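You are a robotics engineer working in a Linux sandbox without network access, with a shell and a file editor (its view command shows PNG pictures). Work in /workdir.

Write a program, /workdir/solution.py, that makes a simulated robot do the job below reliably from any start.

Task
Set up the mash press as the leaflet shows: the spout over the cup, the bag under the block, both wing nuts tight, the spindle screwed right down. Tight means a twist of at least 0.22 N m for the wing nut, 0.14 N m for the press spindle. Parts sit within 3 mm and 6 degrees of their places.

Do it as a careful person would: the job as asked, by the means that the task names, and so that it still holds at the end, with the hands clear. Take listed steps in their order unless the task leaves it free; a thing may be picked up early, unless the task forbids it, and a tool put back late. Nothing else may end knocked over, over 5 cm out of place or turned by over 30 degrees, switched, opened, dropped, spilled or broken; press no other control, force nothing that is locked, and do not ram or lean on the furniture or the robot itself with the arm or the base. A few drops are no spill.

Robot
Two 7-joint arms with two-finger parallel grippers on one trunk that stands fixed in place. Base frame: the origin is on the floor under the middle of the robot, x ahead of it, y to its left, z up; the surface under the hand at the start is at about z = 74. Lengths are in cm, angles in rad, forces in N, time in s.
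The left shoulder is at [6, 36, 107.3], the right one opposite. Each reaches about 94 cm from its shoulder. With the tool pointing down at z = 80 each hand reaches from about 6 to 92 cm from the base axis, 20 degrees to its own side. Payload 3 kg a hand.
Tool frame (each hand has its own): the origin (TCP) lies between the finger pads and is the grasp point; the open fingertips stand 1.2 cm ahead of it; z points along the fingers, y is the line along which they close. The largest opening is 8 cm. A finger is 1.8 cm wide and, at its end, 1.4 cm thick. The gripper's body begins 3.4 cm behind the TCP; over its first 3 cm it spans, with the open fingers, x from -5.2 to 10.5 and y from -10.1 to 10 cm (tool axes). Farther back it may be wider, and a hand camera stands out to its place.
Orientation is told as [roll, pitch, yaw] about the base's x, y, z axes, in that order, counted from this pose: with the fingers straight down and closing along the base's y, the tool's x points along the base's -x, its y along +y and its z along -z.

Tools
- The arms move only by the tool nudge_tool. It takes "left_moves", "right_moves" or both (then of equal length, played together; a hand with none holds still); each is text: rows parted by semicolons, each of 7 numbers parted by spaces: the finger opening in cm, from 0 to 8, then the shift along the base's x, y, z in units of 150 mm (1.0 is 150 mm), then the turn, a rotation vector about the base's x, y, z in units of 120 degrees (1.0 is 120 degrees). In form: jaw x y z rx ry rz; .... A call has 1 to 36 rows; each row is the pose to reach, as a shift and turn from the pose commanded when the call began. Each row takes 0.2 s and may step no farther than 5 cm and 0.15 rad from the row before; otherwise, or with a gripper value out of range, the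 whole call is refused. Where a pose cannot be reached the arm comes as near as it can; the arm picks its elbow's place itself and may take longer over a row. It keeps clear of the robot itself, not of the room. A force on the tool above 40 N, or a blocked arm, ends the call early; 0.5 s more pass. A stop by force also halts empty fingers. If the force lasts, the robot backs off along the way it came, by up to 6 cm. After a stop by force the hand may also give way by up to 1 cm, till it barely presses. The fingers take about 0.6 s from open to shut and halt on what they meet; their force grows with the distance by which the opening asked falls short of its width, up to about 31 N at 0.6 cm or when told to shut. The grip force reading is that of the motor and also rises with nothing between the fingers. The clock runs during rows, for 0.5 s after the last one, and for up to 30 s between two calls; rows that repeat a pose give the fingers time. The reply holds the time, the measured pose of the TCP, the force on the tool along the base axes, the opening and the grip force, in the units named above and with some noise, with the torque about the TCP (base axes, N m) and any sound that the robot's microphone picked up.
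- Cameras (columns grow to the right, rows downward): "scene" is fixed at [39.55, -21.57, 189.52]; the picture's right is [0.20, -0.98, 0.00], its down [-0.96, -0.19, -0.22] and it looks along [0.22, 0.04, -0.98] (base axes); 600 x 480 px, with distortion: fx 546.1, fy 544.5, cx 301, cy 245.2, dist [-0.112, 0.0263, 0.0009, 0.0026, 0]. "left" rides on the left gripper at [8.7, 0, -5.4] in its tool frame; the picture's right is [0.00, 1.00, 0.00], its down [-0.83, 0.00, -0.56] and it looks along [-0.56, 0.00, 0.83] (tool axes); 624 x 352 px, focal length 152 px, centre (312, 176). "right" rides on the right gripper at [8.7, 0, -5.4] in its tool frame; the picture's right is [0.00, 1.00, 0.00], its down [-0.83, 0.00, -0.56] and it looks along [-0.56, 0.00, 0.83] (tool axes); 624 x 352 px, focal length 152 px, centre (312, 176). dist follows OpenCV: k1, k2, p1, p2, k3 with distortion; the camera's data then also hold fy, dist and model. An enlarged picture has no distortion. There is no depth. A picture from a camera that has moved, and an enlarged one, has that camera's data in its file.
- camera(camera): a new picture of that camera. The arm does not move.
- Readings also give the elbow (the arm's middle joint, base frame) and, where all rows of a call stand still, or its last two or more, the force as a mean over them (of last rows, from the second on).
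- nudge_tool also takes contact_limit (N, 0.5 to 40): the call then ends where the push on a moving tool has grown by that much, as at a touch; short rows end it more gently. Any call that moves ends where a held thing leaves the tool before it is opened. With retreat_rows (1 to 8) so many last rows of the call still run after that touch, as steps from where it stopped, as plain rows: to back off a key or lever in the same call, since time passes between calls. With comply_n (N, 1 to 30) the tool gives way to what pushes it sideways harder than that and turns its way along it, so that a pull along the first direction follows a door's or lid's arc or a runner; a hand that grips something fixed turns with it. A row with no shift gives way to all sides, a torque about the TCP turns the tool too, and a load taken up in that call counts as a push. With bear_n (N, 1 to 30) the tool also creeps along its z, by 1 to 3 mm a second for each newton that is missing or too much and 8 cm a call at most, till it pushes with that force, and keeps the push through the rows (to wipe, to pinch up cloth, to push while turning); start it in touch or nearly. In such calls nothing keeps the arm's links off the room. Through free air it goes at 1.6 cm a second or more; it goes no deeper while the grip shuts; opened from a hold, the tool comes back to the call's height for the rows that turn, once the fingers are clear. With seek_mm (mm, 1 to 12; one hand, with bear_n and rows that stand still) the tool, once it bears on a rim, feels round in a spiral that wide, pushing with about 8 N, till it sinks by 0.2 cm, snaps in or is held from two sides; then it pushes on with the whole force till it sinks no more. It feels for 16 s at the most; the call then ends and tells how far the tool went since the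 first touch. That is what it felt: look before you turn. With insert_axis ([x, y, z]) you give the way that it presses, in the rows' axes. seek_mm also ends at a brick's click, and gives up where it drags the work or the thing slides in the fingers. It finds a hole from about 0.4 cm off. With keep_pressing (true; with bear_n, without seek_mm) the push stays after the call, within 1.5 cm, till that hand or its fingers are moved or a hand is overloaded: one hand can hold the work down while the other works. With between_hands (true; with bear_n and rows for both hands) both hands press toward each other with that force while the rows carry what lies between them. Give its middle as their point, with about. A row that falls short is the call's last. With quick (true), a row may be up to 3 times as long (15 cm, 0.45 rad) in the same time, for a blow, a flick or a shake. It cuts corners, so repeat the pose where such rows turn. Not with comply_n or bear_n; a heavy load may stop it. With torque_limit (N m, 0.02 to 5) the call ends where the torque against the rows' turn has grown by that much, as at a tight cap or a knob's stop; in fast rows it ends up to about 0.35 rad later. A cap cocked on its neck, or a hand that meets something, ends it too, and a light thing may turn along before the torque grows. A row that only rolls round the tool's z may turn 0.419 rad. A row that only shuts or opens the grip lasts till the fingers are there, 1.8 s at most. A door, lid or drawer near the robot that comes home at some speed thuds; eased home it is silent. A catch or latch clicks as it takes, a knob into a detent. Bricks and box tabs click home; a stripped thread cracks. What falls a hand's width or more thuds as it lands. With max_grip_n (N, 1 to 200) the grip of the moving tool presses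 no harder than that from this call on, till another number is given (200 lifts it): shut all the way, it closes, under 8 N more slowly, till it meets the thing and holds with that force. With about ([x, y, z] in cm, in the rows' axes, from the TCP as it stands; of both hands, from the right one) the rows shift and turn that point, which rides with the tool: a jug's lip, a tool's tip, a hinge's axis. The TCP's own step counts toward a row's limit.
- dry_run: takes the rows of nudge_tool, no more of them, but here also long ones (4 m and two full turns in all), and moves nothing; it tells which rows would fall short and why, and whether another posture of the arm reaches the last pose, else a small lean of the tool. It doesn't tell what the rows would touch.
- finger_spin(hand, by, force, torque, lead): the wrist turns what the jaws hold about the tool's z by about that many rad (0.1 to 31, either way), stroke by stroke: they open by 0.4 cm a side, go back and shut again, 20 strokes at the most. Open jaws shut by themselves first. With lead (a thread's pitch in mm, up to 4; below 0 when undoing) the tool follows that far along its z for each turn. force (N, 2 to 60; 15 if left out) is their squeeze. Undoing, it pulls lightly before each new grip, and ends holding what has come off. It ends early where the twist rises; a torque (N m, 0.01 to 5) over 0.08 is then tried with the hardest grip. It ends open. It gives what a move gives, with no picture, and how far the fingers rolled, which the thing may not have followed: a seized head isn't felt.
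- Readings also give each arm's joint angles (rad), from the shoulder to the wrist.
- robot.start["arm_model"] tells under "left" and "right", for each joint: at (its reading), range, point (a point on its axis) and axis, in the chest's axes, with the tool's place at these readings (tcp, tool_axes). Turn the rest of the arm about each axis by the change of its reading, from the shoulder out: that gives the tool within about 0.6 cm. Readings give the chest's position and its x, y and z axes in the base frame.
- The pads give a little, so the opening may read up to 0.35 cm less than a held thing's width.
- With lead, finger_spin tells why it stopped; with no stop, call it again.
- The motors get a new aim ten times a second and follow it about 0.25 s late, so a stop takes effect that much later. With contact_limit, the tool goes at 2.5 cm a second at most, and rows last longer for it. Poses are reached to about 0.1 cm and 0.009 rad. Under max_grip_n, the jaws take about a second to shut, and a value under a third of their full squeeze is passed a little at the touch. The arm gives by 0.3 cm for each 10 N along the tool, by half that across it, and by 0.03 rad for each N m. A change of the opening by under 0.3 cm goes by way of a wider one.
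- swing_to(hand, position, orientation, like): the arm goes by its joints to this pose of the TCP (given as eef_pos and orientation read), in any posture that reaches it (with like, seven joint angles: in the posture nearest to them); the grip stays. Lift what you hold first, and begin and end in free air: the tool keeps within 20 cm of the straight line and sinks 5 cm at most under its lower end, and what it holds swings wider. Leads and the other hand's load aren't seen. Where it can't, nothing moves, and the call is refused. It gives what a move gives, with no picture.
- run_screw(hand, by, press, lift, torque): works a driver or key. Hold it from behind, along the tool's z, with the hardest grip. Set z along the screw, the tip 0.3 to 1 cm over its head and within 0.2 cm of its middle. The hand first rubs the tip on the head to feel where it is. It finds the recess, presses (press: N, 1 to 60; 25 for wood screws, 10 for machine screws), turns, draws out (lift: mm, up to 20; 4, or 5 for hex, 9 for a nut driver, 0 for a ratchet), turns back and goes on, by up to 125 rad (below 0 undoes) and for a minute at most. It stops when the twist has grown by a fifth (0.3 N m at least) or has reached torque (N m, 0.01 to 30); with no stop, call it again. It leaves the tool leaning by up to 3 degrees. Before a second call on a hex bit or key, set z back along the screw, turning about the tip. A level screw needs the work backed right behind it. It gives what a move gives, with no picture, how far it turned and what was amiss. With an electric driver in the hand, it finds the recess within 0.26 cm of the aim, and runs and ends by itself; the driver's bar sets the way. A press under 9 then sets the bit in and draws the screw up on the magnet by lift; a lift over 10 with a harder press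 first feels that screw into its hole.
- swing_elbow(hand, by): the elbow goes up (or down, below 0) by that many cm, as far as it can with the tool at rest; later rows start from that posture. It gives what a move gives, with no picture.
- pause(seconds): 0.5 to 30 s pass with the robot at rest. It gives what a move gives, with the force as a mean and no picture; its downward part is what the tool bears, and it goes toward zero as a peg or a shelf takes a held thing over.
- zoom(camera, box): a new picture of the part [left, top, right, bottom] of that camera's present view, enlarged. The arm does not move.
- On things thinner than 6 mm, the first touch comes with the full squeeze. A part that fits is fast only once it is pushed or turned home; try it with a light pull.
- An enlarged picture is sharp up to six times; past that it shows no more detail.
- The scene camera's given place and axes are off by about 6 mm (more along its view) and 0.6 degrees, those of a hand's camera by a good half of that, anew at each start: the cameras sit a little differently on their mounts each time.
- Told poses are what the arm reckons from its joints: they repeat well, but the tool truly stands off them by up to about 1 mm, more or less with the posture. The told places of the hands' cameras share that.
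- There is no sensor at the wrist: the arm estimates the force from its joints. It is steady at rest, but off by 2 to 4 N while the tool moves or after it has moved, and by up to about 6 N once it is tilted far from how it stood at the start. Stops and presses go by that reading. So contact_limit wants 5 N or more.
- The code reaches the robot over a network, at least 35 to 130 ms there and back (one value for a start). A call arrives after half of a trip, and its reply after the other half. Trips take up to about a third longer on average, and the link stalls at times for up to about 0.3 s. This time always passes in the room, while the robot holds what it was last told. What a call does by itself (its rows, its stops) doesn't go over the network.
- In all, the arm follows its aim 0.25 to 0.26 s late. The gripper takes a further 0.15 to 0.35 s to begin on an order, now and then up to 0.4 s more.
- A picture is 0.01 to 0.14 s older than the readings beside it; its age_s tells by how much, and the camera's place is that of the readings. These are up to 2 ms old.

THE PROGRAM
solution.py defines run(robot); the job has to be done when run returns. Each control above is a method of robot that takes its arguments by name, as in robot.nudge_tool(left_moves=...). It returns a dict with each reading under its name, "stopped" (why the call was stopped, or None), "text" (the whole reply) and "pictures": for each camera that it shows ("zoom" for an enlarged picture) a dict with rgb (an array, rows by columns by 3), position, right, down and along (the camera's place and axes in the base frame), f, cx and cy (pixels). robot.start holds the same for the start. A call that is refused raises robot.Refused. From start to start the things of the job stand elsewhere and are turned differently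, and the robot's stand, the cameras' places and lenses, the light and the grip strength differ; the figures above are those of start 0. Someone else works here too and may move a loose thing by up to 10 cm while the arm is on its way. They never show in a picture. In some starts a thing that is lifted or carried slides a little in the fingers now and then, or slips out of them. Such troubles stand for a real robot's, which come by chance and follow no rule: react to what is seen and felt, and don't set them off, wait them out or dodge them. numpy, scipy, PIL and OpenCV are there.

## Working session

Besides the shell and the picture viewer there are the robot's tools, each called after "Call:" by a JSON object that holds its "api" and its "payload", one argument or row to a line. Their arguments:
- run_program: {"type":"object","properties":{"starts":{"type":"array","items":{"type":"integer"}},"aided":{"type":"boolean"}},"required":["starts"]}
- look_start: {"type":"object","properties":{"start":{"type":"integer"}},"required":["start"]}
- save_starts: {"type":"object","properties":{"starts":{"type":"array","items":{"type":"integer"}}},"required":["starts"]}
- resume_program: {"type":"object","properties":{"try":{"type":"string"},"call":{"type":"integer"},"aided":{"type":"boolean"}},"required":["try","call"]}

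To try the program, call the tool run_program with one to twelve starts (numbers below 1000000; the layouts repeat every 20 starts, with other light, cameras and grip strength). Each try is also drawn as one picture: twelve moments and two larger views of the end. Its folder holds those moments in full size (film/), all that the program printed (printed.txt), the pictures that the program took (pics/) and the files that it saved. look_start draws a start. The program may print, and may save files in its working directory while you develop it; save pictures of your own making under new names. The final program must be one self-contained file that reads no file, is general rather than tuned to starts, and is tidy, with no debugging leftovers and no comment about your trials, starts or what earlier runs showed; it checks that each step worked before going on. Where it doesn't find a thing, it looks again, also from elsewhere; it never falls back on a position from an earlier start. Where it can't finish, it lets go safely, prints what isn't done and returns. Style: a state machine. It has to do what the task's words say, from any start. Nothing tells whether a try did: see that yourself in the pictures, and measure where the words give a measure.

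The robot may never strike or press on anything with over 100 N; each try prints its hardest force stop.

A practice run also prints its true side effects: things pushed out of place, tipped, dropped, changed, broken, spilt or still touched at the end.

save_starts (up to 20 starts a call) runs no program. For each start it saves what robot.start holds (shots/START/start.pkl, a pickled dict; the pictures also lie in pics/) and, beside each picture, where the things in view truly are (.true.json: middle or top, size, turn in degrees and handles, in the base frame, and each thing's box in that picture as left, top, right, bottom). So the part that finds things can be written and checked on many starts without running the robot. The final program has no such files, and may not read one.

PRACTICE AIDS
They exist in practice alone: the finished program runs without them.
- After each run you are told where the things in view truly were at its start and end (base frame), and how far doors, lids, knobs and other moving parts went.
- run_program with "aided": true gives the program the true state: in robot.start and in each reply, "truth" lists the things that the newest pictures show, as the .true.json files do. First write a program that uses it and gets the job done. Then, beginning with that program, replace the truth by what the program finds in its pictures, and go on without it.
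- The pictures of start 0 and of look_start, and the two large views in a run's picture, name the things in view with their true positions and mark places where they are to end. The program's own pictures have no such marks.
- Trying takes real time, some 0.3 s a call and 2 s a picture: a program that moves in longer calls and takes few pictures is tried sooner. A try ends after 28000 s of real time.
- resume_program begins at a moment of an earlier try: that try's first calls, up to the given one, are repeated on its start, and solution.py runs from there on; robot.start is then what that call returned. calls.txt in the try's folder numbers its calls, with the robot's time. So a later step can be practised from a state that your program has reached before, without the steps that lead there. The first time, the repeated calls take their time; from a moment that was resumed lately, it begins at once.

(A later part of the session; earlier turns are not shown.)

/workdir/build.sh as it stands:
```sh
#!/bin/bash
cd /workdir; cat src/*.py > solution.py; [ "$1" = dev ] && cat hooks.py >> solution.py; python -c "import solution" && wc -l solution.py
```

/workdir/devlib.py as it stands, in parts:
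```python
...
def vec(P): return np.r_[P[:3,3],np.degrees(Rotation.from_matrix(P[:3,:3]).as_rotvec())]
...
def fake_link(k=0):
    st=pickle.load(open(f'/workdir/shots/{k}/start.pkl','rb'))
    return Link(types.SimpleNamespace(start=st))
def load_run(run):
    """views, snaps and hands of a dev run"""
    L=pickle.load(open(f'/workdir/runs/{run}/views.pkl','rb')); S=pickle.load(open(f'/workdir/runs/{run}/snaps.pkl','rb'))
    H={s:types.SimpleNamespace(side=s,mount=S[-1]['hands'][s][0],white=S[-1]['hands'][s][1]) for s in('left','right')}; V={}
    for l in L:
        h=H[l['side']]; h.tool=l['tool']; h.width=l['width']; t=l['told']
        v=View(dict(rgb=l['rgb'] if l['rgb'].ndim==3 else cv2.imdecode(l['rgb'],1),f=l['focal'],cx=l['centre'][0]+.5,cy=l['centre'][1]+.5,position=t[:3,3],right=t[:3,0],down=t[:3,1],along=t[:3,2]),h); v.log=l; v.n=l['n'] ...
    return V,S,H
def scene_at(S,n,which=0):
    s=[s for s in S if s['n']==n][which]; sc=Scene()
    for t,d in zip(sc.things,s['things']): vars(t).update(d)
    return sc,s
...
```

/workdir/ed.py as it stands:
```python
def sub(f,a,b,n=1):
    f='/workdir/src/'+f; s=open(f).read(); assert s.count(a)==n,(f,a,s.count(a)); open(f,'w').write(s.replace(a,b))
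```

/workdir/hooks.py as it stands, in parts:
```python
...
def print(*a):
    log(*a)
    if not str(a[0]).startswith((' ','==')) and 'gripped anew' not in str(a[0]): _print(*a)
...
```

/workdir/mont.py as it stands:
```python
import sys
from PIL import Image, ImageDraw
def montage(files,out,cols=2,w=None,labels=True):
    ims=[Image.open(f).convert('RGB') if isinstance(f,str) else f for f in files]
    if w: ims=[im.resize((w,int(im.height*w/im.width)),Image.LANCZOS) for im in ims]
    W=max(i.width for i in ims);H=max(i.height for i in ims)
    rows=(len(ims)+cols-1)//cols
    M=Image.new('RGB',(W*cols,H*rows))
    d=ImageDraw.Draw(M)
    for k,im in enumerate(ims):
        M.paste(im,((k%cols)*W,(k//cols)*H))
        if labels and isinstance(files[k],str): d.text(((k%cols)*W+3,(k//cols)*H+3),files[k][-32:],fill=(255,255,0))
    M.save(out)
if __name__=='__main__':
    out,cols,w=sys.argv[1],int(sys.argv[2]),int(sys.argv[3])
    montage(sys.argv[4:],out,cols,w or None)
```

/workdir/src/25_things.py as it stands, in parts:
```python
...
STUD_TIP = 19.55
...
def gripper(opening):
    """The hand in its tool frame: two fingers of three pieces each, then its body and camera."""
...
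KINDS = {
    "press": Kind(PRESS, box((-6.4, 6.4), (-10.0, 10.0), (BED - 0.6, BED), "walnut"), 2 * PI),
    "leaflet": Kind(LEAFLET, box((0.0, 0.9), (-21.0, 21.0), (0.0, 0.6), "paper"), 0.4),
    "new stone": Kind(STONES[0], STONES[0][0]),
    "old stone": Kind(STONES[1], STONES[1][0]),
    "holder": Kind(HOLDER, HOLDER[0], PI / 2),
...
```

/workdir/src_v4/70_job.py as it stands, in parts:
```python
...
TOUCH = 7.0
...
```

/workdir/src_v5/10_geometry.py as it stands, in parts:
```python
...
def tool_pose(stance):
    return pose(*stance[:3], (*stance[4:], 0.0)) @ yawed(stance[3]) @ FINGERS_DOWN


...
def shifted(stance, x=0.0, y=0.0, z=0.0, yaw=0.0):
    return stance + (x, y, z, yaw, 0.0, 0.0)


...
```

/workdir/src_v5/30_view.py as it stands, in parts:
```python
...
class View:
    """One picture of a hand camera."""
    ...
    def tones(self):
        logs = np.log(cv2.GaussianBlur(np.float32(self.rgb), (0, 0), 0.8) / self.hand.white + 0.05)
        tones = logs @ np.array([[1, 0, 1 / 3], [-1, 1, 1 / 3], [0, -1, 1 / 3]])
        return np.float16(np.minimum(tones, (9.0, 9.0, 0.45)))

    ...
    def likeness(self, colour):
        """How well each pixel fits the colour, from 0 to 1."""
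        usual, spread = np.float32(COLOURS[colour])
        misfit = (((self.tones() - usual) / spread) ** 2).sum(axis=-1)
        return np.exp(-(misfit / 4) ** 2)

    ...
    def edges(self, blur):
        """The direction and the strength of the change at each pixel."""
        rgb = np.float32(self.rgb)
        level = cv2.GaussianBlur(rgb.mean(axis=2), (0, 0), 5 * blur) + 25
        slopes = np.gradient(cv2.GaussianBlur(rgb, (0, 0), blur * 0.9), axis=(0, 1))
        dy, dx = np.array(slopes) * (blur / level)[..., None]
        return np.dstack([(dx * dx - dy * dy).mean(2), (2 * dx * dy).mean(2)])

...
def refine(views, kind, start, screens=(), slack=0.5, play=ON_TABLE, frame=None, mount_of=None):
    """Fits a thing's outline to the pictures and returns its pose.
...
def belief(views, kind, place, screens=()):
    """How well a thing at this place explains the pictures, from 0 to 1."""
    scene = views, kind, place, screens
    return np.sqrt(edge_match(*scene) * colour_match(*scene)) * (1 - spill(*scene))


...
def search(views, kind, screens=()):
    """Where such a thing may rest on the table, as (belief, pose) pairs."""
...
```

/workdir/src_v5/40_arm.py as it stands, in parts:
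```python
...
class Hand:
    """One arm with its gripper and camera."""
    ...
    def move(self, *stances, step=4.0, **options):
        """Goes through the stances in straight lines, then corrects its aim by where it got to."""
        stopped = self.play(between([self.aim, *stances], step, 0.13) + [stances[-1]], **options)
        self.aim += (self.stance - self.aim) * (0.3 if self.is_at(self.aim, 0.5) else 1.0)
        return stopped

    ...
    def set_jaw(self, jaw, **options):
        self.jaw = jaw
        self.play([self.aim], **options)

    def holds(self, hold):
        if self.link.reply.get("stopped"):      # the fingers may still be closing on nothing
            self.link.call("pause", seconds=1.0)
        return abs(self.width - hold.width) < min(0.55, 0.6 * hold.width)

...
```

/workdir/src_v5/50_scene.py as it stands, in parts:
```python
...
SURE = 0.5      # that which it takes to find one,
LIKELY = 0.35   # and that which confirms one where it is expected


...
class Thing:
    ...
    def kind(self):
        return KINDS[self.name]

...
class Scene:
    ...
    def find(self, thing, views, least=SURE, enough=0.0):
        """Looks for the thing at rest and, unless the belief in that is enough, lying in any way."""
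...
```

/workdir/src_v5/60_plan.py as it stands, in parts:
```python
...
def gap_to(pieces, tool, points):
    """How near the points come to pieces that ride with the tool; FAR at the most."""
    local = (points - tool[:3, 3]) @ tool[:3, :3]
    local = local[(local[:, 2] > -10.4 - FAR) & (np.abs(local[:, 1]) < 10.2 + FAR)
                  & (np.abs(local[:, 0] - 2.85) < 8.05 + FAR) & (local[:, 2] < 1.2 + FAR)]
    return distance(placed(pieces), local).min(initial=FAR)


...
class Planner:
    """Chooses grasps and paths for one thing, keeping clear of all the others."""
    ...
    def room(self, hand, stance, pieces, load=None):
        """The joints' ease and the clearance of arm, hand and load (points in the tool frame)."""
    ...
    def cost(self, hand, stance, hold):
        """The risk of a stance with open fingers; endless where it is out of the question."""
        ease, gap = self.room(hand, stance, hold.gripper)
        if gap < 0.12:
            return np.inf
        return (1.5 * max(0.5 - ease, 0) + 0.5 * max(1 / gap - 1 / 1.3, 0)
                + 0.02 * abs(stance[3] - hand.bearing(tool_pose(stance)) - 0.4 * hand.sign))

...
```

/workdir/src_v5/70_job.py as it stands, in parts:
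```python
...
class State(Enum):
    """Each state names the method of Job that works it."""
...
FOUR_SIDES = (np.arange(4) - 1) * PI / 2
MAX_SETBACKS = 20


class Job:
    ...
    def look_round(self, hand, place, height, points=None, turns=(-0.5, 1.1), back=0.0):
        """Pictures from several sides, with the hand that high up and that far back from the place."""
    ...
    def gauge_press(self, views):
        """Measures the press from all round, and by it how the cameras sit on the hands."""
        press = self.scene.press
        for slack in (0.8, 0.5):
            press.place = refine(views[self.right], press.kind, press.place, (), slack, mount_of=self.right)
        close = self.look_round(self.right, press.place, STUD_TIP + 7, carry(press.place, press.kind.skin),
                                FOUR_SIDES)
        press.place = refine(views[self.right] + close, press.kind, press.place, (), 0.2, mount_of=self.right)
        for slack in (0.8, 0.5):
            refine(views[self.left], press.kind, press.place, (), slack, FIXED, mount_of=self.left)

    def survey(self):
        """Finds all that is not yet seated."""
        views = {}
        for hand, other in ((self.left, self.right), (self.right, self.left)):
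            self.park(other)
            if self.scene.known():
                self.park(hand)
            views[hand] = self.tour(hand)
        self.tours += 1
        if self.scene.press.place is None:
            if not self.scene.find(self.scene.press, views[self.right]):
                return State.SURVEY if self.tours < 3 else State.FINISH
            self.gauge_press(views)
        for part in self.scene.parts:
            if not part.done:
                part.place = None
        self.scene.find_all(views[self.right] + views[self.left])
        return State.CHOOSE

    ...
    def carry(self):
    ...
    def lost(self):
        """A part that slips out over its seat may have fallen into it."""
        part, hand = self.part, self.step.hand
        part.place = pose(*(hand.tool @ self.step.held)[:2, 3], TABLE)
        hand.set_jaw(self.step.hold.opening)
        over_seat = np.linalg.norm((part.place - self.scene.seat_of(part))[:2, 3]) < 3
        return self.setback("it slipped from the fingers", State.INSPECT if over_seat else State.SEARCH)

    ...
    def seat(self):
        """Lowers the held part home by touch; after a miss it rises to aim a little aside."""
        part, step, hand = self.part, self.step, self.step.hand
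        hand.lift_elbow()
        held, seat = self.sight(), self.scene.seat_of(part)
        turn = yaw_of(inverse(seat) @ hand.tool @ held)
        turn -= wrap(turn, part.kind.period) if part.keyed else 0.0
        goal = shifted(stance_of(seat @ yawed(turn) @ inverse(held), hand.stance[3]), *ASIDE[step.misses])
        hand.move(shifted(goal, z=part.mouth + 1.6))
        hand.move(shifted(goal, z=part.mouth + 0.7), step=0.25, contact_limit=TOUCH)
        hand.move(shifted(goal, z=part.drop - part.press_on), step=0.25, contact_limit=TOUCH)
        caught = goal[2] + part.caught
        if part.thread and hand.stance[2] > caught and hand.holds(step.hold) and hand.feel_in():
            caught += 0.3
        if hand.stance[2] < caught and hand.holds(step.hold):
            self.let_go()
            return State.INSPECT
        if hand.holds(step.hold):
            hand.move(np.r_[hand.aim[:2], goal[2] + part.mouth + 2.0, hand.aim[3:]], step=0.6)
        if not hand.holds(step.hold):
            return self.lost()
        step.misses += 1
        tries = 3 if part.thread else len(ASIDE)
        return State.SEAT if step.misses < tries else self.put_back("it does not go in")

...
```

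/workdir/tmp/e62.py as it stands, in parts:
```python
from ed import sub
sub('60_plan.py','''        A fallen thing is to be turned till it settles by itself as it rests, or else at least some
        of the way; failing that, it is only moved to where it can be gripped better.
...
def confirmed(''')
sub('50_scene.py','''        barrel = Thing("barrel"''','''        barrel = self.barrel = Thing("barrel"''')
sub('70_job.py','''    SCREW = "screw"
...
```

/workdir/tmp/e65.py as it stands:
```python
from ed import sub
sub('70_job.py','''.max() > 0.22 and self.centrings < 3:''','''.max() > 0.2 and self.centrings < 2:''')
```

```bash
cd /workdir; ls -d runs/*/views.pkl | wc -l; cat > t_press.py <<'EOF'
from devlib import *
k=KINDS['press']; seen=set()
for f in sorted(glob.glob('runs/*/views.pkl'),reverse=True):
    run=f.split('/')[1]; st=run.split('start')[1]
    if st in seen: continue
    try: V,S,H=load_run(run)
    except Exception as e: continue
    vs=[v for v in V.values() if v.hand.side=='right'][:7]
    if len(vs)<7 or vs[-1].n>30 or H['right'].white is None: continue
    seen.add(st)
    m=H['right'].mount; H['right'].mount=np.eye(4)
    c=sorted(search(vs,k,[]),key=lambda x:-x[0])
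    p=c[0][1]
    for slack in (0.8,0.5): p=refine(vs,k,p,(),slack,mount_of=H['right'])
    print(run,[round(float(b),2) for b,_ in c[:3]],'after %.2f'%belief(vs,k,p),vec(p)[[0,1,5]],'mount',vec(H['right'].mount),flush=True)
    View.tones.cache_clear(); View.likeness.cache_clear(); View.edges.cache_clear()
EOF
timeout 550 python3 t_press.py
```

```text
97
059_start83 [0.72, 0.19] after 0.76 [ 72.01 -14.    -0.04] mount [-0.01 -0.27  0.2  -0.47  0.3   0.1 ]
059_start82 [0.58, 0.22] after 0.73 [ 66.95 -19.03   0.01] mount [ 0.02 -0.21 -0.85 -0.2  -0.27  0.62]
059_start80 [0.77, 0.2] after 0.77 [ 72.1  -13.92   0.06] mount [ 0.06  0.08 -0.17 -0.2   0.05 -0.11]
059_start79 [0.66, 0.2] after 0.76 [ 72.06 -18.98  -0.04] mount [ 0.18  0.32  0.43  0.33  0.07 -0.28]
059_start78 [0.46, 0.19] after 0.74 [ 72.04 -13.95   0.08] mount [ 0.38  0.78  0.23 -0.52 -0.15 -0.12]
059_start77 [0.67, 0.21] after 0.74 [ 67.08 -19.04  -0.17] mount [ 0.16 -0.04 -0.59 -0.07  0.25 -0.03]
059_start76 [0.61, 0.23] after 0.77 [ 72.11 -13.94   0.01] mount [-0.15  0.03 -0.74 -0.01  0.07 -0.36]
059_start75 [0.71, 0.2] after 0.75 [ 66.95 -18.93   0.11] mount [-0.01  0.01 -0.33 -0.04 -0.34  0.15]
058_start74 [0.6, 0.22, 0.19] after 0.75 [77.01 -8.97  0.07] mount [ 0.29 -0.17 -0.15  0.23 -0.13 -0.45]
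058_start72 [0.66, 0.2] after 0.76 [ 72.05 -14.05   0.04] mount [-0.03  0.37 -0.05 -0.06 -0.05  0.24]
058_start71 [0.64, 0.22] after 0.75 [ 67.06 -18.96  -0.13] mount [-0.25 -0.47 -0.72 -0.53 -0.17  0.17]
058_start70 [0.55, 0.21] after 0.74 [ 72.03 -14.     0.18] mount [ 0.13 -0.1  -0.91 -0.01  0.29  0.35]
058_start69 [0.61, 0.21] after 0.71 [ 67.   -18.86  -0.02] mount [-0.23  0.13 -0.08 -0.2  -0.09 -0.21]
058_start68 [0.64, 0.21] after 0.78 [ 71.98 -13.96   0.08] mount [ 0.13 -0.23 -0.48 -0.15 -0.15 -0.44]
057_start67 [0.74, 0.21] after 0.77 [ 72.01 -13.86   0.13] mount [ 0.08 -0.04 -0.4  -0.38 -0.17 -0.31]
057_start65 [0.59, 0.21] after 0.71 [ 67.02 -18.95   0.03] mount [-0.09 -0.17  0.2  -0.08 -0.17 -0.33]
057_start62 [0.71, 0.21] after 0.77 [ 66.9  -18.99   0.14] mount [ 0.19 -0.25  0.08 -0.19 -0.54  0.19]
057_start60 [0.63, 0.21] after 0.77 [ 72.02 -13.94   0.13] mount [ 0.03 -0.14 -0.78 -0.22  0.13 -0.27]
057_start59 [0.7, 0.21] after 0.77 [ 72.09 -19.07  -0.14] mount [-0.15  0.24 -0.71 -0.19  0.13 -0.29]
057_start58 [0.63, 0.2] after 0.73 [ 72.05 -14.02  -0.04] mount [ 0.09  0.23  0.14 -0.16 -0.11 -0.02]
057_start56 [0.73, 0.2] after 0.75 [ 72.03 -13.91   0.05] mount [ 0.11 -0.09 -0.34 -0.4  -0.21 -0.3 ]
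057_start55 [0.62, 0.22] after 0.74 [ 67.03 -18.96  -0.03] mount [-0.19  0.01  0.49 -0.17  0.16  0.05]
056_start61 [0.77, 0.21] after 0.77 [ 66.97 -18.94  -0.02] mount [ 0.14  0.17 -0.4  -0.18 -0.15 -0.07]
049_start66 [0.74, 0.21] after 0.77 [ 71.93 -13.95  -0.01] mount [ 0.   -0.18  0.04 -0.12  0.23 -0.17]
049_start63 [0.57, 0.21] after 0.78 [ 71.95 -14.02   0.01] mount [-0.18 -0.35 -0.64 -0.35 -0.41  0.06]
049_start57 [0.69, 0.2] after 0.77 [ 67.09 -18.93   0.06] mount [-0.04  0.25 -0.42 -0.24 -0.33  0.16]
049_start51 [0.56, 0.21] after 0.74 [ 67.01 -19.02  -0.  ] mount [ 0.19 -0.04 -1.28  0.07 -0.25  0.16]
049_start48 [0.74, 0.2] after 0.75 [ 72.05 -13.96  -0.  ] mount [ 0.1   0.05 -0.12 -0.2  -0.13  0.37]
049_start111 [0.76, 0.23] after 0.77 [ 67.05 -18.97  -0.03] mount [-0.35 -0.07 -0.42 -0.34  0.33  0.28]
049_start105 [0.76, 0.2] after 0.75 [ 67.03 -18.93   0.07] mount [ 0.2  -0.09 -0.11 -0.16 -0.31  0.08]
047_start38 [0.76, 0.21] after 0.76 [ 72.16 -13.98  -0.05] mount [-0.12  0.01 -0.35 -0.24  0.16  0.09]
047_start34 [0.66, 0.21, 0.15] after 0.75 [77.05 -8.99 -0.09] mount [-0.18 -0.06  0.66  0.1   0.1  -0.4 ]
047_start33 [0.65, 0.25, 0.21] after 0.75 [ 71.97 -13.85   0.09] mount [ 0.53 -0.26  0.01 -0.16 -0.13 -0.32]
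047_start30 [0.66, 0.19] after 0.75 [ 72.19 -14.13  -0.06] mount [-0.04  0.19  0.27 -0.03 -0.07  0.17]
047_start29 [0.65, 0.23] after 0.75 [ 66.96 -18.9    0.1 ] mount [-0.04  0.03 -0.15  0.48  0.25  0.03]
047_start28 [0.56, 0.2] after 0.73 [ 71.94 -13.94   0.03] mount [ 0.46  0.5  -0.77 -0.41 -0.01  0.46]
047_start27 [0.64, 0.22] after 0.78 [ 71.96 -14.    -0.06] mount [ 0.11  0.06 -1.02 -0.16 -0.08 -0.16]
047_start23 [0.63, 0.2] after 0.76 [ 72.09 -14.08   0.06] mount [-0.05  0.14  0.37 -0.17  0.06  0.18]
046_start54 [0.72, 0.2, 0.17] after 0.76 [76.96 -8.87  0.1 ] mount [-0.01 -0.17 -0.03 -0.14  0.21  0.2 ]
046_start53 [0.63, 0.2] after 0.75 [ 71.95 -13.88   0.12] mount [ 0.49  0.1   0.28 -0.11 -0.21 -0.15]
046_start49 [0.7, 0.19] after 0.73 [ 67.06 -19.09  -0.09] mount [ 0.37  0.11 -0.05  0.15 -0.06 -0.29]
046_start47 [0.77, 0.2] after 0.77 [ 71.91 -13.85   0.08] mount [ 0.1  -0.03 -0.31 -0.37 -0.3  -0.09]
046_start46 [0.65, 0.2, 0.17] after 0.73 [ 71.96 -13.94   0.15] mount [-0.52 -0.11  0.17 -0.13  0.23  0.07]
046_start44 [0.6, 0.24] after 0.75 [ 67.09 -19.11  -0.05] mount [-0.11 -0.08  0.76  0.14 -0.29 -0.09]
046_start41 [0.54, 0.21] after 0.76 [ 67.13 -18.84  -0.01] mount [-0.09  0.3   0.04 -0.52 -0.4  -0.58]
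046_start40 [0.55, 0.2] after 0.75 [ 71.96 -13.93   0.14] mount [ 0.08  0.22 -0.1  -0.7  -0.54  0.26]
045_start45 [0.64, 0.21] after 0.75 [ 66.95 -18.91   0.1 ] mount [-0.18 -0.18 -0.23 -0.34 -0.4   0.19]
045_start42 [0.68, 0.21] after 0.75 [ 66.92 -18.79   0.19] mount [ 0.01 -0.33  0.16 -0.1  -0.05 -0.14]
045_start39 [0.62, 0.22] after 0.75 [ 72.06 -18.97  -0.09] mount [ 0.17 -0.38 -0.03 -0.11 -0.35  0.35]
045_start37 [0.62, 0.21] after 0.76 [ 67.02 -18.88   0.07] mount [ 0.06 -0.16 -0.65  0.09  0.28  0.03]
045_start36 [0.62, 0.18] after 0.76 [ 71.92 -14.05   0.  ] mount [ 0.11  0.23  0.26 -0.25  0.01 -0.13]
045_start35 [0.67, 0.21] after 0.75 [ 66.97 -18.86   0.18] mount [ 0.06 -0.3  -0.41 -0.2  -0.2  -0.35]
045_start32 [0.65, 0.21] after 0.76 [ 72.07 -13.98   0.  ] mount [ 0.22 -0.29 -0.35 -0.17 -0.17  0.39]
045_start31 [0.63, 0.21] after 0.75 [ 67.02 -18.95  -0.04] mount [-0.33 -0.02 -0.3  -0.29  0.01 -0.21]
043_start25 [0.63, 0.23] after 0.73 [ 67.04 -18.99   0.04] mount [-0.21  0.31 -0.04 -0.1   0.17 -0.4 ]
043_start24 [0.73, 0.23] after 0.72 [ 66.99 -18.92  -0.03] mount [-0.09 -0.19 -0.13 -0.4   0.01  0.26]
043_start22 [0.53, 0.22] after 0.76 [ 67.03 -19.09  -0.04] mount [-0.04  0.07  0.75 -0.14 -0.18  0.19]
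043_start21 [0.66, 0.21] after 0.75 [ 67.03 -18.93   0.01] mount [ 0.35 -0.24 -0.75 -0.36 -0.22 -0.02]
```

```bash
cd /workdir; cat > t_82.py <<'EOF'
from devlib import *
V,S,H=load_run('059_start82'); sc,s=scene_at(S,362,1)
link=fake_link(); hand=Hand(link,'right')
nut=[t for t in sc.parts if not t.done][0]; P=Planner(sc,nut)
for g in (np.array([66.83,-33.43,75.57,1.33,.15,-.04]),np.array([66.78,-33.54,75.57,1.35,.15,-.03])):
  print([(z,np.round(P.room(hand,shifted(g,z=z),gripper(4.41))[1],2)) for z in range(0,20,2)])
  print([(z,np.round(gap_to(gripper(4.41),tool_pose(shifted(g,z=z)),P.points),2)) for z in range(0,20,2)])
EOF
python3 t_82.py
```

```text
[(0, np.float64(0.4)), (2, np.float64(1.02)), (4, np.float64(0.98)), (6, np.float64(0.41)), (8, np.float64(0.11)), (10, np.float64(-0.05)), (12, np.float64(0.12)), (14, np.float64(1.35)), (16, np.float64(2.0)), (18, np.float64(2.0))]
[(0, np.float64(0.4)), (2, np.float64(1.02)), (4, np.float64(0.98)), (6, np.float64(0.41)), (8, np.float64(0.11)), (10, np.float64(-0.05)), (12, np.float64(0.12)), (14, np.float64(1.35)), (16, np.float64(2.0)), (18, np.float64(2.0))]
[(0, np.float64(0.46)), (2, np.float64(1.1)), (4, np.float64(1.11)), (6, np.float64(0.46)), (8, np.float64(0.24)), (10, np.float64(0.08)), (12, np.float64(0.13)), (14, np.float64(1.49)), (16, np.float64(2.0)), (18, np.float64(2.0))]
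[(0, np.float64(0.46)), (2, np.float64(1.15)), (4, np.float64(1.11)), (6, np.float64(0.46)), (8, np.float64(0.24)), (10, np.float64(0.08)), (12, np.float64(0.13)), (14, np.float64(1.49)), (16, np.float64(2.0)), (18, np.float64(2.0))]
```

```bash
cd /workdir; cat > tmp/e67.py <<'EOF'
from ed import sub
sub('70_job.py','''        """Measures the press from all round, and by it how the cameras sit on the hands."""
        press = self.scene.press
        for slack in (0.8, 0.5):
            press.place = refine(views[self.right], press.kind, press.place, (), slack, mount_of=self.right)
        close = self.look_round(self.right, press.place, STUD_TIP + 7, carry(press.place, press.kind.skin),
                                FOUR_SIDES)
        press.place = refine(views[self.right] + close, press.kind, press.place, (), 0.2, mount_of=self.right)
''','''        """Finds and measures the press, and by it how the cameras sit on the hands."""
        press, wide = self.scene.press, views[self.right]
        for slack in (0.8, 0.5) if self.scene.find(press, wide, FAINT) else ():
            press.place = refine(wide, press.kind, press.place, (), slack, mount_of=self.right)
        if press.place is None or belief(wide, press.kind, press.place) < SURE:
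            press.place, self.right.mount = None, np.eye(4)
            return
        close = self.look_round(self.right, press.place, STUD_TIP + 7, carry(press.place, press.kind.skin),
                                FOUR_SIDES)
        press.place = refine(wide + close, press.kind, press.place, (), 0.2, mount_of=self.right)
''')
sub('70_job.py','''        views = {}
        for hand, other in''','''        if self.tours == MAX_TOURS:
            return State.FINISH
        views = {}
        for hand, other in''')
sub('70_job.py','''        if self.scene.press.place is None:
            if not self.scene.find(self.scene.press, views[self.right]):
                return State.SURVEY if self.tours < 3 else State.FINISH
            self.gauge_press(views)
''','''        if self.scene.press.place is None:
            self.gauge_press(views)
        if self.scene.press.place is None:
            print("press: not found on the table")
            return State.SURVEY
''')
sub('70_job.py','MAX_SETBACKS = 20\n','MAX_SETBACKS, MAX_TOURS = 20, 12\n')
sub('50_scene.py','''LIKELY = 0.35   # and that which confirms one where it is expected
''','''LIKELY = 0.35   # that which confirms one where it is expected,
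FAINT = 0.25    # and that which is worth following up
''')
sub('70_job.py','''        hand.move(shifted(goal, z=part.mouth + 0.7), step=0.25, contact_limit=TOUCH)
        hand.move(shifted(goal, z=part.drop - part.press_on), step=0.25, contact_limit=TOUCH)
''','''        for height in (part.mouth + 0.7, part.drop - part.press_on):
            if hand.holds(step.hold):
                hand.move(shifted(goal, z=height), step=0.25, contact_limit=TOUCH)
''')
sub('70_job.py','''        hand.set_jaw(self.step.hold.opening)
        over_seat''','''        if hand.width < 0.15:       # empty fingers that opened inside a hollow part would take it along
            hand.move(shifted(hand.aim, z=2.5))
        hand.set_jaw(self.step.hold.opening)
        over_seat''')
sub('60_plan.py','''        """The risk of a stance with open fingers; endless where it is out of the question."""
        ease, gap = self.room(hand, stance, hold.gripper)
''','''        """The risk of a stance with open fingers and of the way down to it; endless if there is no room."""
        ease, gap = self.room(hand, stance, hold.gripper)
        for rise in range(6, 19, 3) if gap > 0.12 else ():
            gap = min(gap, gap_to(hold.gripper, tool_pose(shifted(stance, z=rise)), self.points) - 0.2)
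''')
EOF
(timeout 280 python3 t_plan.py "range(0,20,3)" v > tmp/plan_old.txt; ) ; PYTHONPATH=. python3 tmp/e67.py; timeout 290 python3 t_plan.py "range(0,20,3)" v > tmp/plan_new.txt; diff <(sed 's/ [0-9]*s$//' tmp/plan_old.txt) <(sed 's/ [0-9]*s$//' tmp/plan_new.txt); wc -l tmp/plan_*.txt; cat t_fall.py | head -50
```

```text
86,87d85
<     [ 97. -39.] spindle:r* c4.6 h1 lean0.4 e0.22 g0.8 -> (55,-44) yaw2.3 lean0.4 e0.31 g1.0
<     [ 50. -37.] spindle:r c1.3 h0 lean0.7 e0.65 g1.9 ->  yaw0.2 lean0.6 e0.50 g2.0
   85 tmp/plan_new.txt
   87 tmp/plan_old.txt
  172 total
from devlib import *
from multiprocessing import Pool
NAMES={'cup':'drip cup','pan':'drip pan','barrel':'perforated barrel','bag':'cassava mash bag','block':'pressing block','beam':'cross beam','nut':'wing nut','spindle':'press spindle'}
MID={'cup':(0,0,1.8),'pan':(-1.7,0,1),'barrel':(0,0,3.25),'bag':(0,0,2.6),'block':(0,0,1.75),'beam':(0,0,1.4),'nut':(0,0,1.2),'spindle':(0,0,5)}
def cases():
    out=[]
    for d in sorted(glob.glob('runs/04[3-9]*')+glob.glob('runs/05*')):
        run=os.path.basename(d)
        if not os.path.exists(d+'/views.pkl'): continue
        L=pickle.load(open(d+'/views.pkl','rb')); S=pickle.load(open(d+'/snaps.pkl','rb')); seen=collections.Counter()
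        for i,(s,nx) in enumerate(zip(S,S[1:])):
            if s['state'] in('SEARCH','EXAMINE'):
                name=Scene().parts[s['part']].name; vs=[l for l in L if s['n']<l['n']<=nx['n']]
                T=[t for l in vs for t in l['truth'] or [] if t['name']==NAMES[name]]
                odd=[t for t in T if (abs(t['tilt']-(80 if name=='spindle' else 0))>8 or t['centre'][2]>78) and not(name=='nut' and t['centre'][2]>93 and t['tilt']<5)]
                if len(vs)>1 and odd:
                    key=(name,s['state'],tuple(np.round(odd[-1]['centre']))); seen[key]+=1
                    if seen[key]<2: out.append((run,i,odd[-1]))
    return out
def one(case):
    run,i,t=case; V,S,H=load_run(run); s=S[i]; sc=Scene()
    for th,d in zip(sc.things,s['things']): vars(th).update(d)
    part=sc.parts[s['part']]; views=[V[m] for m in V if s['n']<m<=S[i+1]['n']]; close=s['state']=='EXAMINE'
    if FRESH: part.place=None
    best=[0]; _b=belief
    def b(*a): r=_b(*a); best[0]=max(best[0],r); return r
    globals()['belief']=b; t0=time.time(); ok=sc.find(part,views,LIKELY if close else SURE,CLEAR); globals()['belief']=_b
    if ok: e=np.linalg.norm(carry(part.place,np.array(MID[part.name],float))-t['centre']); tl=np.degrees(tilt_of(part.place)); dt=min(abs(tl-t['tilt']),abs(180-tl-t['tilt']) if part.name=='barrel' else 999)
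    else: e=dt=99
    return f"{'ok  ' if e<.5 and dt<8 else 'BAD '}{run} {s['n']} {s['state'][:2]} {part.name} {len(views)}v {t['centre']} {t['tilt']} -> b {best[0]:.2f} err {e:.1f} dtilt {dt:.0f} {time.time()-t0:.0f}s"
import collections
FRESH='fresh' in sys.argv
if __name__=='__main__':
    C=cases(); C=[c for c in C if not[a for a in sys.argv[1:] if a!='fresh' and a!='all'] or any(a in c[2]['name'] or a in c[0] for a in sys.argv[1:])]
    with Pool(2) as p: R=p.map(one,C,1)
    for r in R:
        if r.startswith('BAD') or 'all' in sys.argv: print(r)
    print(sum(r.startswith('ok') for r in R),'of',len(R))
```

```bash
cd /workdir; ./build.sh dev; cat dev.json; awk 'length>110' src/*.py
```

```text
2070 solution.py
{}
```

Call:
{"api": "run_program", "payload": {
  "starts": [78,84,85,86,87,88,89,90],
  "aided": true
}}

```text
start 78: the program ran to its end; ended at 932 s after 503 calls; force stops 0; side effects: none; picture: runs/060_start78/film.png
truly, at the start (base frame, cm): drip cup middle [58.0, 2.8, 75.8], turned -140.0 degrees; drip pan middle [61.0, 18.5, 75.0], turned 33.0 degrees; perforated barrel middle [75.8, 7.0, 77.3], turned 116.0 degrees; cassava mash bag middle [88.1, 15.5, 76.6], turned -72.0 degrees; pressing block middle [81.1, -30.3, 75.8], turned 12.0 degrees; cross beam middle [52.3, -12.0, 75.4], turned -56.0 degrees; wing nut middle [62.1, -34.7, 75.2], turned -154.0 degrees; wing nut middle [58.8, -40.7, 75.2], turned -94.0 degrees; press spindle middle [93.8, -42.2, 75.5], turned -43.0 degrees
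truly, at the end (base frame, cm): drip cup middle [62.1, -14.0, 76.4], turned 171.0 degrees; drip pan middle [70.4, -14.0, 79.5], turned -91.0 degrees; perforated barrel middle [72.1, -14.0, 82.2], turned 149.0 degrees; cassava mash bag middle [72.1, -13.9, 82.0], turned 152.0 degrees; pressing block middle [72.2, -13.9, 86.4], turned -33.0 degrees; cross beam middle [72.1, -13.9, 91.4], turned -90.0 degrees; wing nut middle [72.1, -21.8, 93.2], turned 169.0 degrees; wing nut middle [72.1, -6.2, 93.2], turned -179.0 degrees; press spindle middle [72.1, -13.9, 93.2], turned 101.0 degrees
peer [0.   0.15] [0.1  0.06] [(' pan', [70.4, -14.0]), ('rrel', [72.1, -14.0]), (' bag', [72.1, -13.9])]
The press is set up.

start 84: the program ran to its end; ended at 1056 s after 527 calls; force stops 0; side effects: none; picture: runs/060_start84/film.png
truly, at the start (base frame, cm): drip cup middle [58.0, -11.4, 75.8], turned 4.0 degrees; drip pan middle [41.2, 3.2, 75.0], turned -111.0 degrees; perforated barrel middle [66.4, 9.1, 77.3], turned -99.0 degrees; cassava mash bag middle [76.1, 13.1, 76.6], turned 24.0 degrees; pressing block middle [77.6, -39.2, 75.8], turned -178.0 degrees; cross beam middle [43.4, -40.4, 75.4], turned -147.0 degrees; wing nut middle [58.8, -41.6, 75.2], turned -149.0 degrees; wing nut middle [78.0, -31.5, 75.2], turned -112.0 degrees; press spindle middle [89.5, -48.3, 75.5], turned 171.0 degrees; new millstone middle [59.6, -62.5, 76.5], turned -80.0 degrees; spindle holder middle [73.1, -48.5, 75.8], turned -90.0 degrees
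truly, at the end (base frame, cm): drip cup middle [57.1, -18.9, 76.4], turned 10.0 degrees; drip pan middle [65.4, -19.0, 79.5], turned -91.0 degrees; perforated barrel middle [67.1, -18.9, 82.2], turned -114.0 degrees; cassava mash bag middle [67.0, -18.9, 82.0], turned 35.0 degrees; pressing block middle [67.2, -18.9, 86.4], turned -111.0 degrees; cross beam middle [67.1, -19.0, 91.4], turned -90.0 degrees; wing nut middle [67.1, -26.8, 93.2], turned 172.0 degrees; wing nut middle [67.1, -11.2, 93.2], turned -175.0 degrees; press spindle middle [67.1, -19.0, 93.2], turned 124.0 degrees
bag: it is not where it was
peer [-0.06  0.06] [0.05 0.04] [(' pan', [65.4, -19.0]), ('rrel', [67.1, -18.9]), (' bag', [67.0, -18.9])]
The press is set up.

start 85: the program ran to its end; ended at 943 s after 502 calls; force stops 0; side effects: none; picture: runs/060_start85/film.png
truly, at the start (base frame, cm): drip cup middle [51.6, -12.2, 75.8], turned -78.0 degrees; drip pan middle [61.0, 17.3, 75.0], turned 175.0 degrees; perforated barrel middle [69.1, 2.0, 77.3], turned 97.0 degrees; cassava mash bag middle [56.0, -2.6, 76.6], turned -26.0 degrees; pressing block middle [73.1, -39.3, 75.8], turned -79.0 degrees; cross beam middle [49.0, -39.8, 75.4], turned 154.0 degrees; wing nut middle [63.5, -39.5, 75.2], turned -146.0 degrees; wing nut middle [61.9, -51.0, 75.2], turned -37.0 degrees; press spindle middle [89.6, -49.5, 75.5], turned 30.0 degrees; new millstone middle [59.6, -62.5, 76.5], turned -80.0 degrees
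truly, at the end (base frame, cm): drip cup middle [57.0, -19.0, 76.4], turned 179.0 degrees; drip pan middle [65.4, -19.0, 79.5], turned -89.0 degrees; perforated barrel middle [67.1, -19.0, 82.2], turned 82.0 degrees; cassava mash bag middle [67.2, -19.0, 82.0], turned -49.0 degrees; pressing block middle [67.2, -19.1, 86.4], turned 33.0 degrees; cross beam middle [67.1, -19.0, 91.4], turned -90.0 degrees; wing nut middle [67.1, -26.8, 93.2], turned 177.0 degrees; wing nut middle [67.1, -11.2, 93.2], turned 10.0 degrees; press spindle middle [67.1, -19.0, 93.2], turned -135.0 degrees
cup: it slipped from the fingers
peer [0.06 0.03] [0.09 0.03] [(' pan', [65.4, -19.0]), ('rrel', [67.1, -19.0]), (' bag', [67.2, -19.0])]
The press is set up.

start 86: the program ran to its end; ended at 1064 s after 547 calls; force stops 0; side effects: none; picture: runs/060_start86/film.png
truly, at the start (base frame, cm): drip cup middle [59.1, -6.8, 75.8], turned -130.0 degrees; drip pan middle [62.6, 9.4, 75.0], turned -164.0 degrees; perforated barrel middle [82.3, -3.8, 77.3], turned -108.0 degrees; cassava mash bag middle [79.4, 7.9, 76.6], turned 1.0 degrees; pressing block middle [84.2, -24.2, 75.8], turned 72.0 degrees; cross beam middle [52.8, -24.1, 75.4], turned -58.0 degrees; wing nut middle [67.7, -33.0, 75.2], turned -113.0 degrees; wing nut middle [54.0, -38.8, 75.2], turned 85.0 degrees; press spindle middle [81.2, -36.3, 75.5], turned 97.0 degrees
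truly, at the end (base frame, cm): drip cup middle [62.1, -13.9, 76.4], turned 106.0 degrees; drip pan middle [70.4, -14.0, 79.5], turned -90.0 degrees; perforated barrel middle [72.0, -14.0, 82.2], turned 122.0 degrees; cassava mash bag middle [72.1, -13.9, 82.0], turned -11.0 degrees; pressing block middle [72.0, -14.0, 86.4], turned -123.0 degrees; cross beam middle [72.1, -13.9, 91.4], turned -90.0 degrees; wing nut middle [72.1, -21.8, 93.2], turned 161.0 degrees; wing nut middle [72.1, -6.2, 93.2], turned -4.0 degrees; press spindle middle [72.1, -13.9, 93.2], turned 135.0 degrees
peer [-0.06  0.  ] [ 0.03 -0.01] [(' pan', [70.4, -14.0]), ('rrel', [72.1, -14.0]), (' bag', [72.1, -14.0])]
block: no room for the fingers
The press is set up.

start 87: the program ran to its end; ended at 1175 s after 592 calls; force stops 0; side effects: none; picture: runs/060_start87/film.png
truly, at the start (base frame, cm): drip cup middle [53.5, 1.1, 75.8], turned 135.0 degrees; drip pan middle [57.5, 16.1, 75.0], turned 60.0 degrees; perforated barrel middle [84.5, -0.8, 77.3], turned 8.0 degrees; cassava mash bag middle [80.9, 9.3, 76.6], turned 28.0 degrees; pressing block middle [83.7, -24.5, 75.8], turned -83.0 degrees; cross beam middle [56.5, -28.5, 75.4], turned -27.0 degrees; wing nut middle [71.0, -34.2, 75.2], turned 154.0 degrees; wing nut middle [49.8, -42.6, 75.2], turned 164.0 degrees; press spindle middle [71.4, -45.2, 75.5], turned 23.0 degrees; new millstone middle [64.6, -57.5, 76.5], turned -80.0 degrees
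truly, at the end (base frame, cm): drip cup middle [62.0, -13.9, 76.4], turned 83.0 degrees; drip pan middle [70.4, -13.9, 79.5], turned -90.0 degrees; perforated barrel middle [72.1, -14.0, 82.2], turned -128.0 degrees; cassava mash bag middle [72.0, -13.8, 82.0], turned 32.0 degrees; pressing block middle [72.1, -14.1, 86.4], turned -47.0 degrees; cross beam middle [72.1, -13.9, 91.4], turned 90.0 degrees; wing nut middle [72.1, -21.8, 93.2], turned 178.0 degrees; wing nut middle [72.1, -6.2, 93.2], turned -172.0 degrees; press spindle middle [72.1, -13.9, 93.2], turned 135.0 degrees
bag: it slipped from the fingers
peer [-0.15  0.09] [0.03 0.03] [(' pan', [70.4, -13.9]), ('rrel', [72.1, -14.0]), (' bag', [71.9, -13.8])]
The press is set up.

start 88: the program ran to its end; ended at 1399 s after 684 calls; force stops 0; side effects: none; picture: runs/060_start88/film.png
truly, at the start (base frame, cm): drip cup middle [50.6, -6.7, 75.8], turned -69.0 degrees; drip pan middle [62.5, 11.7, 75.0], turned 169.0 degrees; perforated barrel middle [84.1, -1.3, 77.3], turned -70.0 degrees; cassava mash bag middle [79.1, 11.4, 76.6], turned 4.0 degrees; pressing block middle [83.8, -32.1, 75.8], turned -1.0 degrees; cross beam middle [51.5, -28.1, 75.4], turned 121.0 degrees; wing nut middle [65.0, -29.8, 75.2], turned 0.0 degrees; wing nut middle [62.8, -33.7, 75.2], turned 172.0 degrees; press spindle middle [70.7, -39.6, 75.5], turned -134.0 degrees
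truly, at the end (base frame, cm): drip cup middle [62.1, -14.0, 76.4], turned -131.0 degrees; drip pan middle [70.4, -13.9, 79.5], turned -93.0 degrees; perforated barrel middle [72.1, -13.9, 82.2], turned 155.0 degrees; cassava mash bag middle [72.1, -14.0, 82.0], turned 1.0 degrees; pressing block middle [72.1, -13.8, 86.4], turned -24.0 degrees; cross beam middle [72.1, -14.0, 91.4], turned 90.0 degrees; wing nut middle [72.1, -6.2, 93.2], turned 33.0 degrees; wing nut middle [72.1, -21.8, 93.2], turned 176.0 degrees; press spindle middle [72.1, -14.0, 93.2], turned 135.0 degrees
cup: it slipped from the fingers
peer [-0.12 -0.06] [0.02 0.03] [(' pan', [70.4, -13.9]), ('rrel', [72.1, -14.0]), (' bag', [72.0, -14.0])]
beam: it slipped from the fingers
beam: it is not in its seat
beam: it slipped from the fingers
beam: it slipped from the fingers
nut: it slipped from the fingers
The press is set up.

start 89: the program ran to its end; ended at 1010 s after 516 calls; force stops 0; side effects: none; picture: runs/060_start89/film.png
truly, at the start (base frame, cm): drip cup middle [55.4, -8.6, 75.8], turned 133.0 degrees; drip pan middle [62.7, 7.9, 75.0], turned -146.0 degrees; perforated barrel middle [78.3, -10.7, 77.3], turned 39.0 degrees; cassava mash bag middle [79.2, 10.1, 76.6], turned -128.0 degrees; pressing block middle [73.9, -37.9, 75.8], turned 128.0 degrees; cross beam middle [44.5, -31.9, 75.4], turned 27.0 degrees; wing nut middle [62.6, -36.2, 75.2], turned -135.0 degrees; wing nut middle [60.6, -45.6, 75.2], turned -162.0 degrees; press spindle middle [83.9, -46.9, 75.5], turned -4.0 degrees
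truly, at the end (base frame, cm): drip cup middle [57.1, -18.9, 76.4], turned 126.0 degrees; drip pan middle [65.3, -18.9, 79.5], turned -90.0 degrees; perforated barrel middle [67.1, -18.9, 82.2], turned 113.0 degrees; cassava mash bag middle [67.0, -18.9, 82.0], turned -143.0 degrees; pressing block middle [67.2, -18.8, 86.4], turned -116.0 degrees; cross beam middle [67.1, -18.9, 91.4], turned 90.0 degrees; wing nut middle [67.1, -26.8, 93.2], turned 173.0 degrees; wing nut middle [67.1, -11.2, 93.2], turned -174.0 degrees; press spindle middle [67.1, -18.9, 93.2], turned -146.0 degrees
barrel: could not grip it
peer [-0.06  0.12] [0.08 0.12] [(' pan', [65.3, -18.9]), ('rrel', [67.1, -18.9]), (' bag', [67.0, -18.9])]
spindle: it slipped from the fingers
The press is set up.

start 90: the program ran to its end; ended at 1133 s after 594 calls; force stops 0; side effects: none; picture: runs/060_start90/film.png
truly, at the start (base frame, cm): drip cup middle [53.9, -15.0, 75.8], turned 37.0 degrees; drip pan middle [62.4, 20.2, 75.0], turned 100.0 degrees; perforated barrel middle [67.1, 2.7, 77.3], turned 46.0 degrees; cassava mash bag middle [82.7, 8.8, 76.6], turned 58.0 degrees; pressing block middle [82.9, -31.9, 75.8], turned 173.0 degrees; cross beam middle [54.3, -41.5, 75.4], turned 21.0 degrees; wing nut middle [70.3, -31.7, 75.2], turned 100.0 degrees; wing nut middle [67.6, -40.9, 75.2], turned -94.0 degrees; press spindle middle [78.0, -48.1, 75.5], turned 109.0 degrees
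truly, at the end (base frame, cm): drip cup middle [62.1, -14.0, 76.4], turned 21.0 degrees; drip pan middle [70.4, -14.0, 79.5], turned -88.0 degrees; perforated barrel middle [72.1, -13.9, 82.2], turned 14.0 degrees; cassava mash bag middle [72.1, -13.8, 82.0], turned -24.0 degrees; pressing block middle [72.2, -13.9, 86.4], turned 99.0 degrees; cross beam middle [72.1, -14.0, 91.4], turned 90.0 degrees; wing nut middle [72.1, -6.2, 93.2], turned -7.0 degrees; wing nut middle [72.1, -21.8, 93.2], turned 175.0 degrees; press spindle middle [72.1, -14.0, 93.2], turned 101.0 degrees
pan: it slipped from the fingers
barrel: it slipped from the fingers
peer [0.03 0.12] [0.09 0.06] [(' pan', [70.4, -14.0]), ('rrel', [72.1, -13.9]), (' bag', [72.1, -13.8])]
block: it slipped from the fingers
The press is set up.
```

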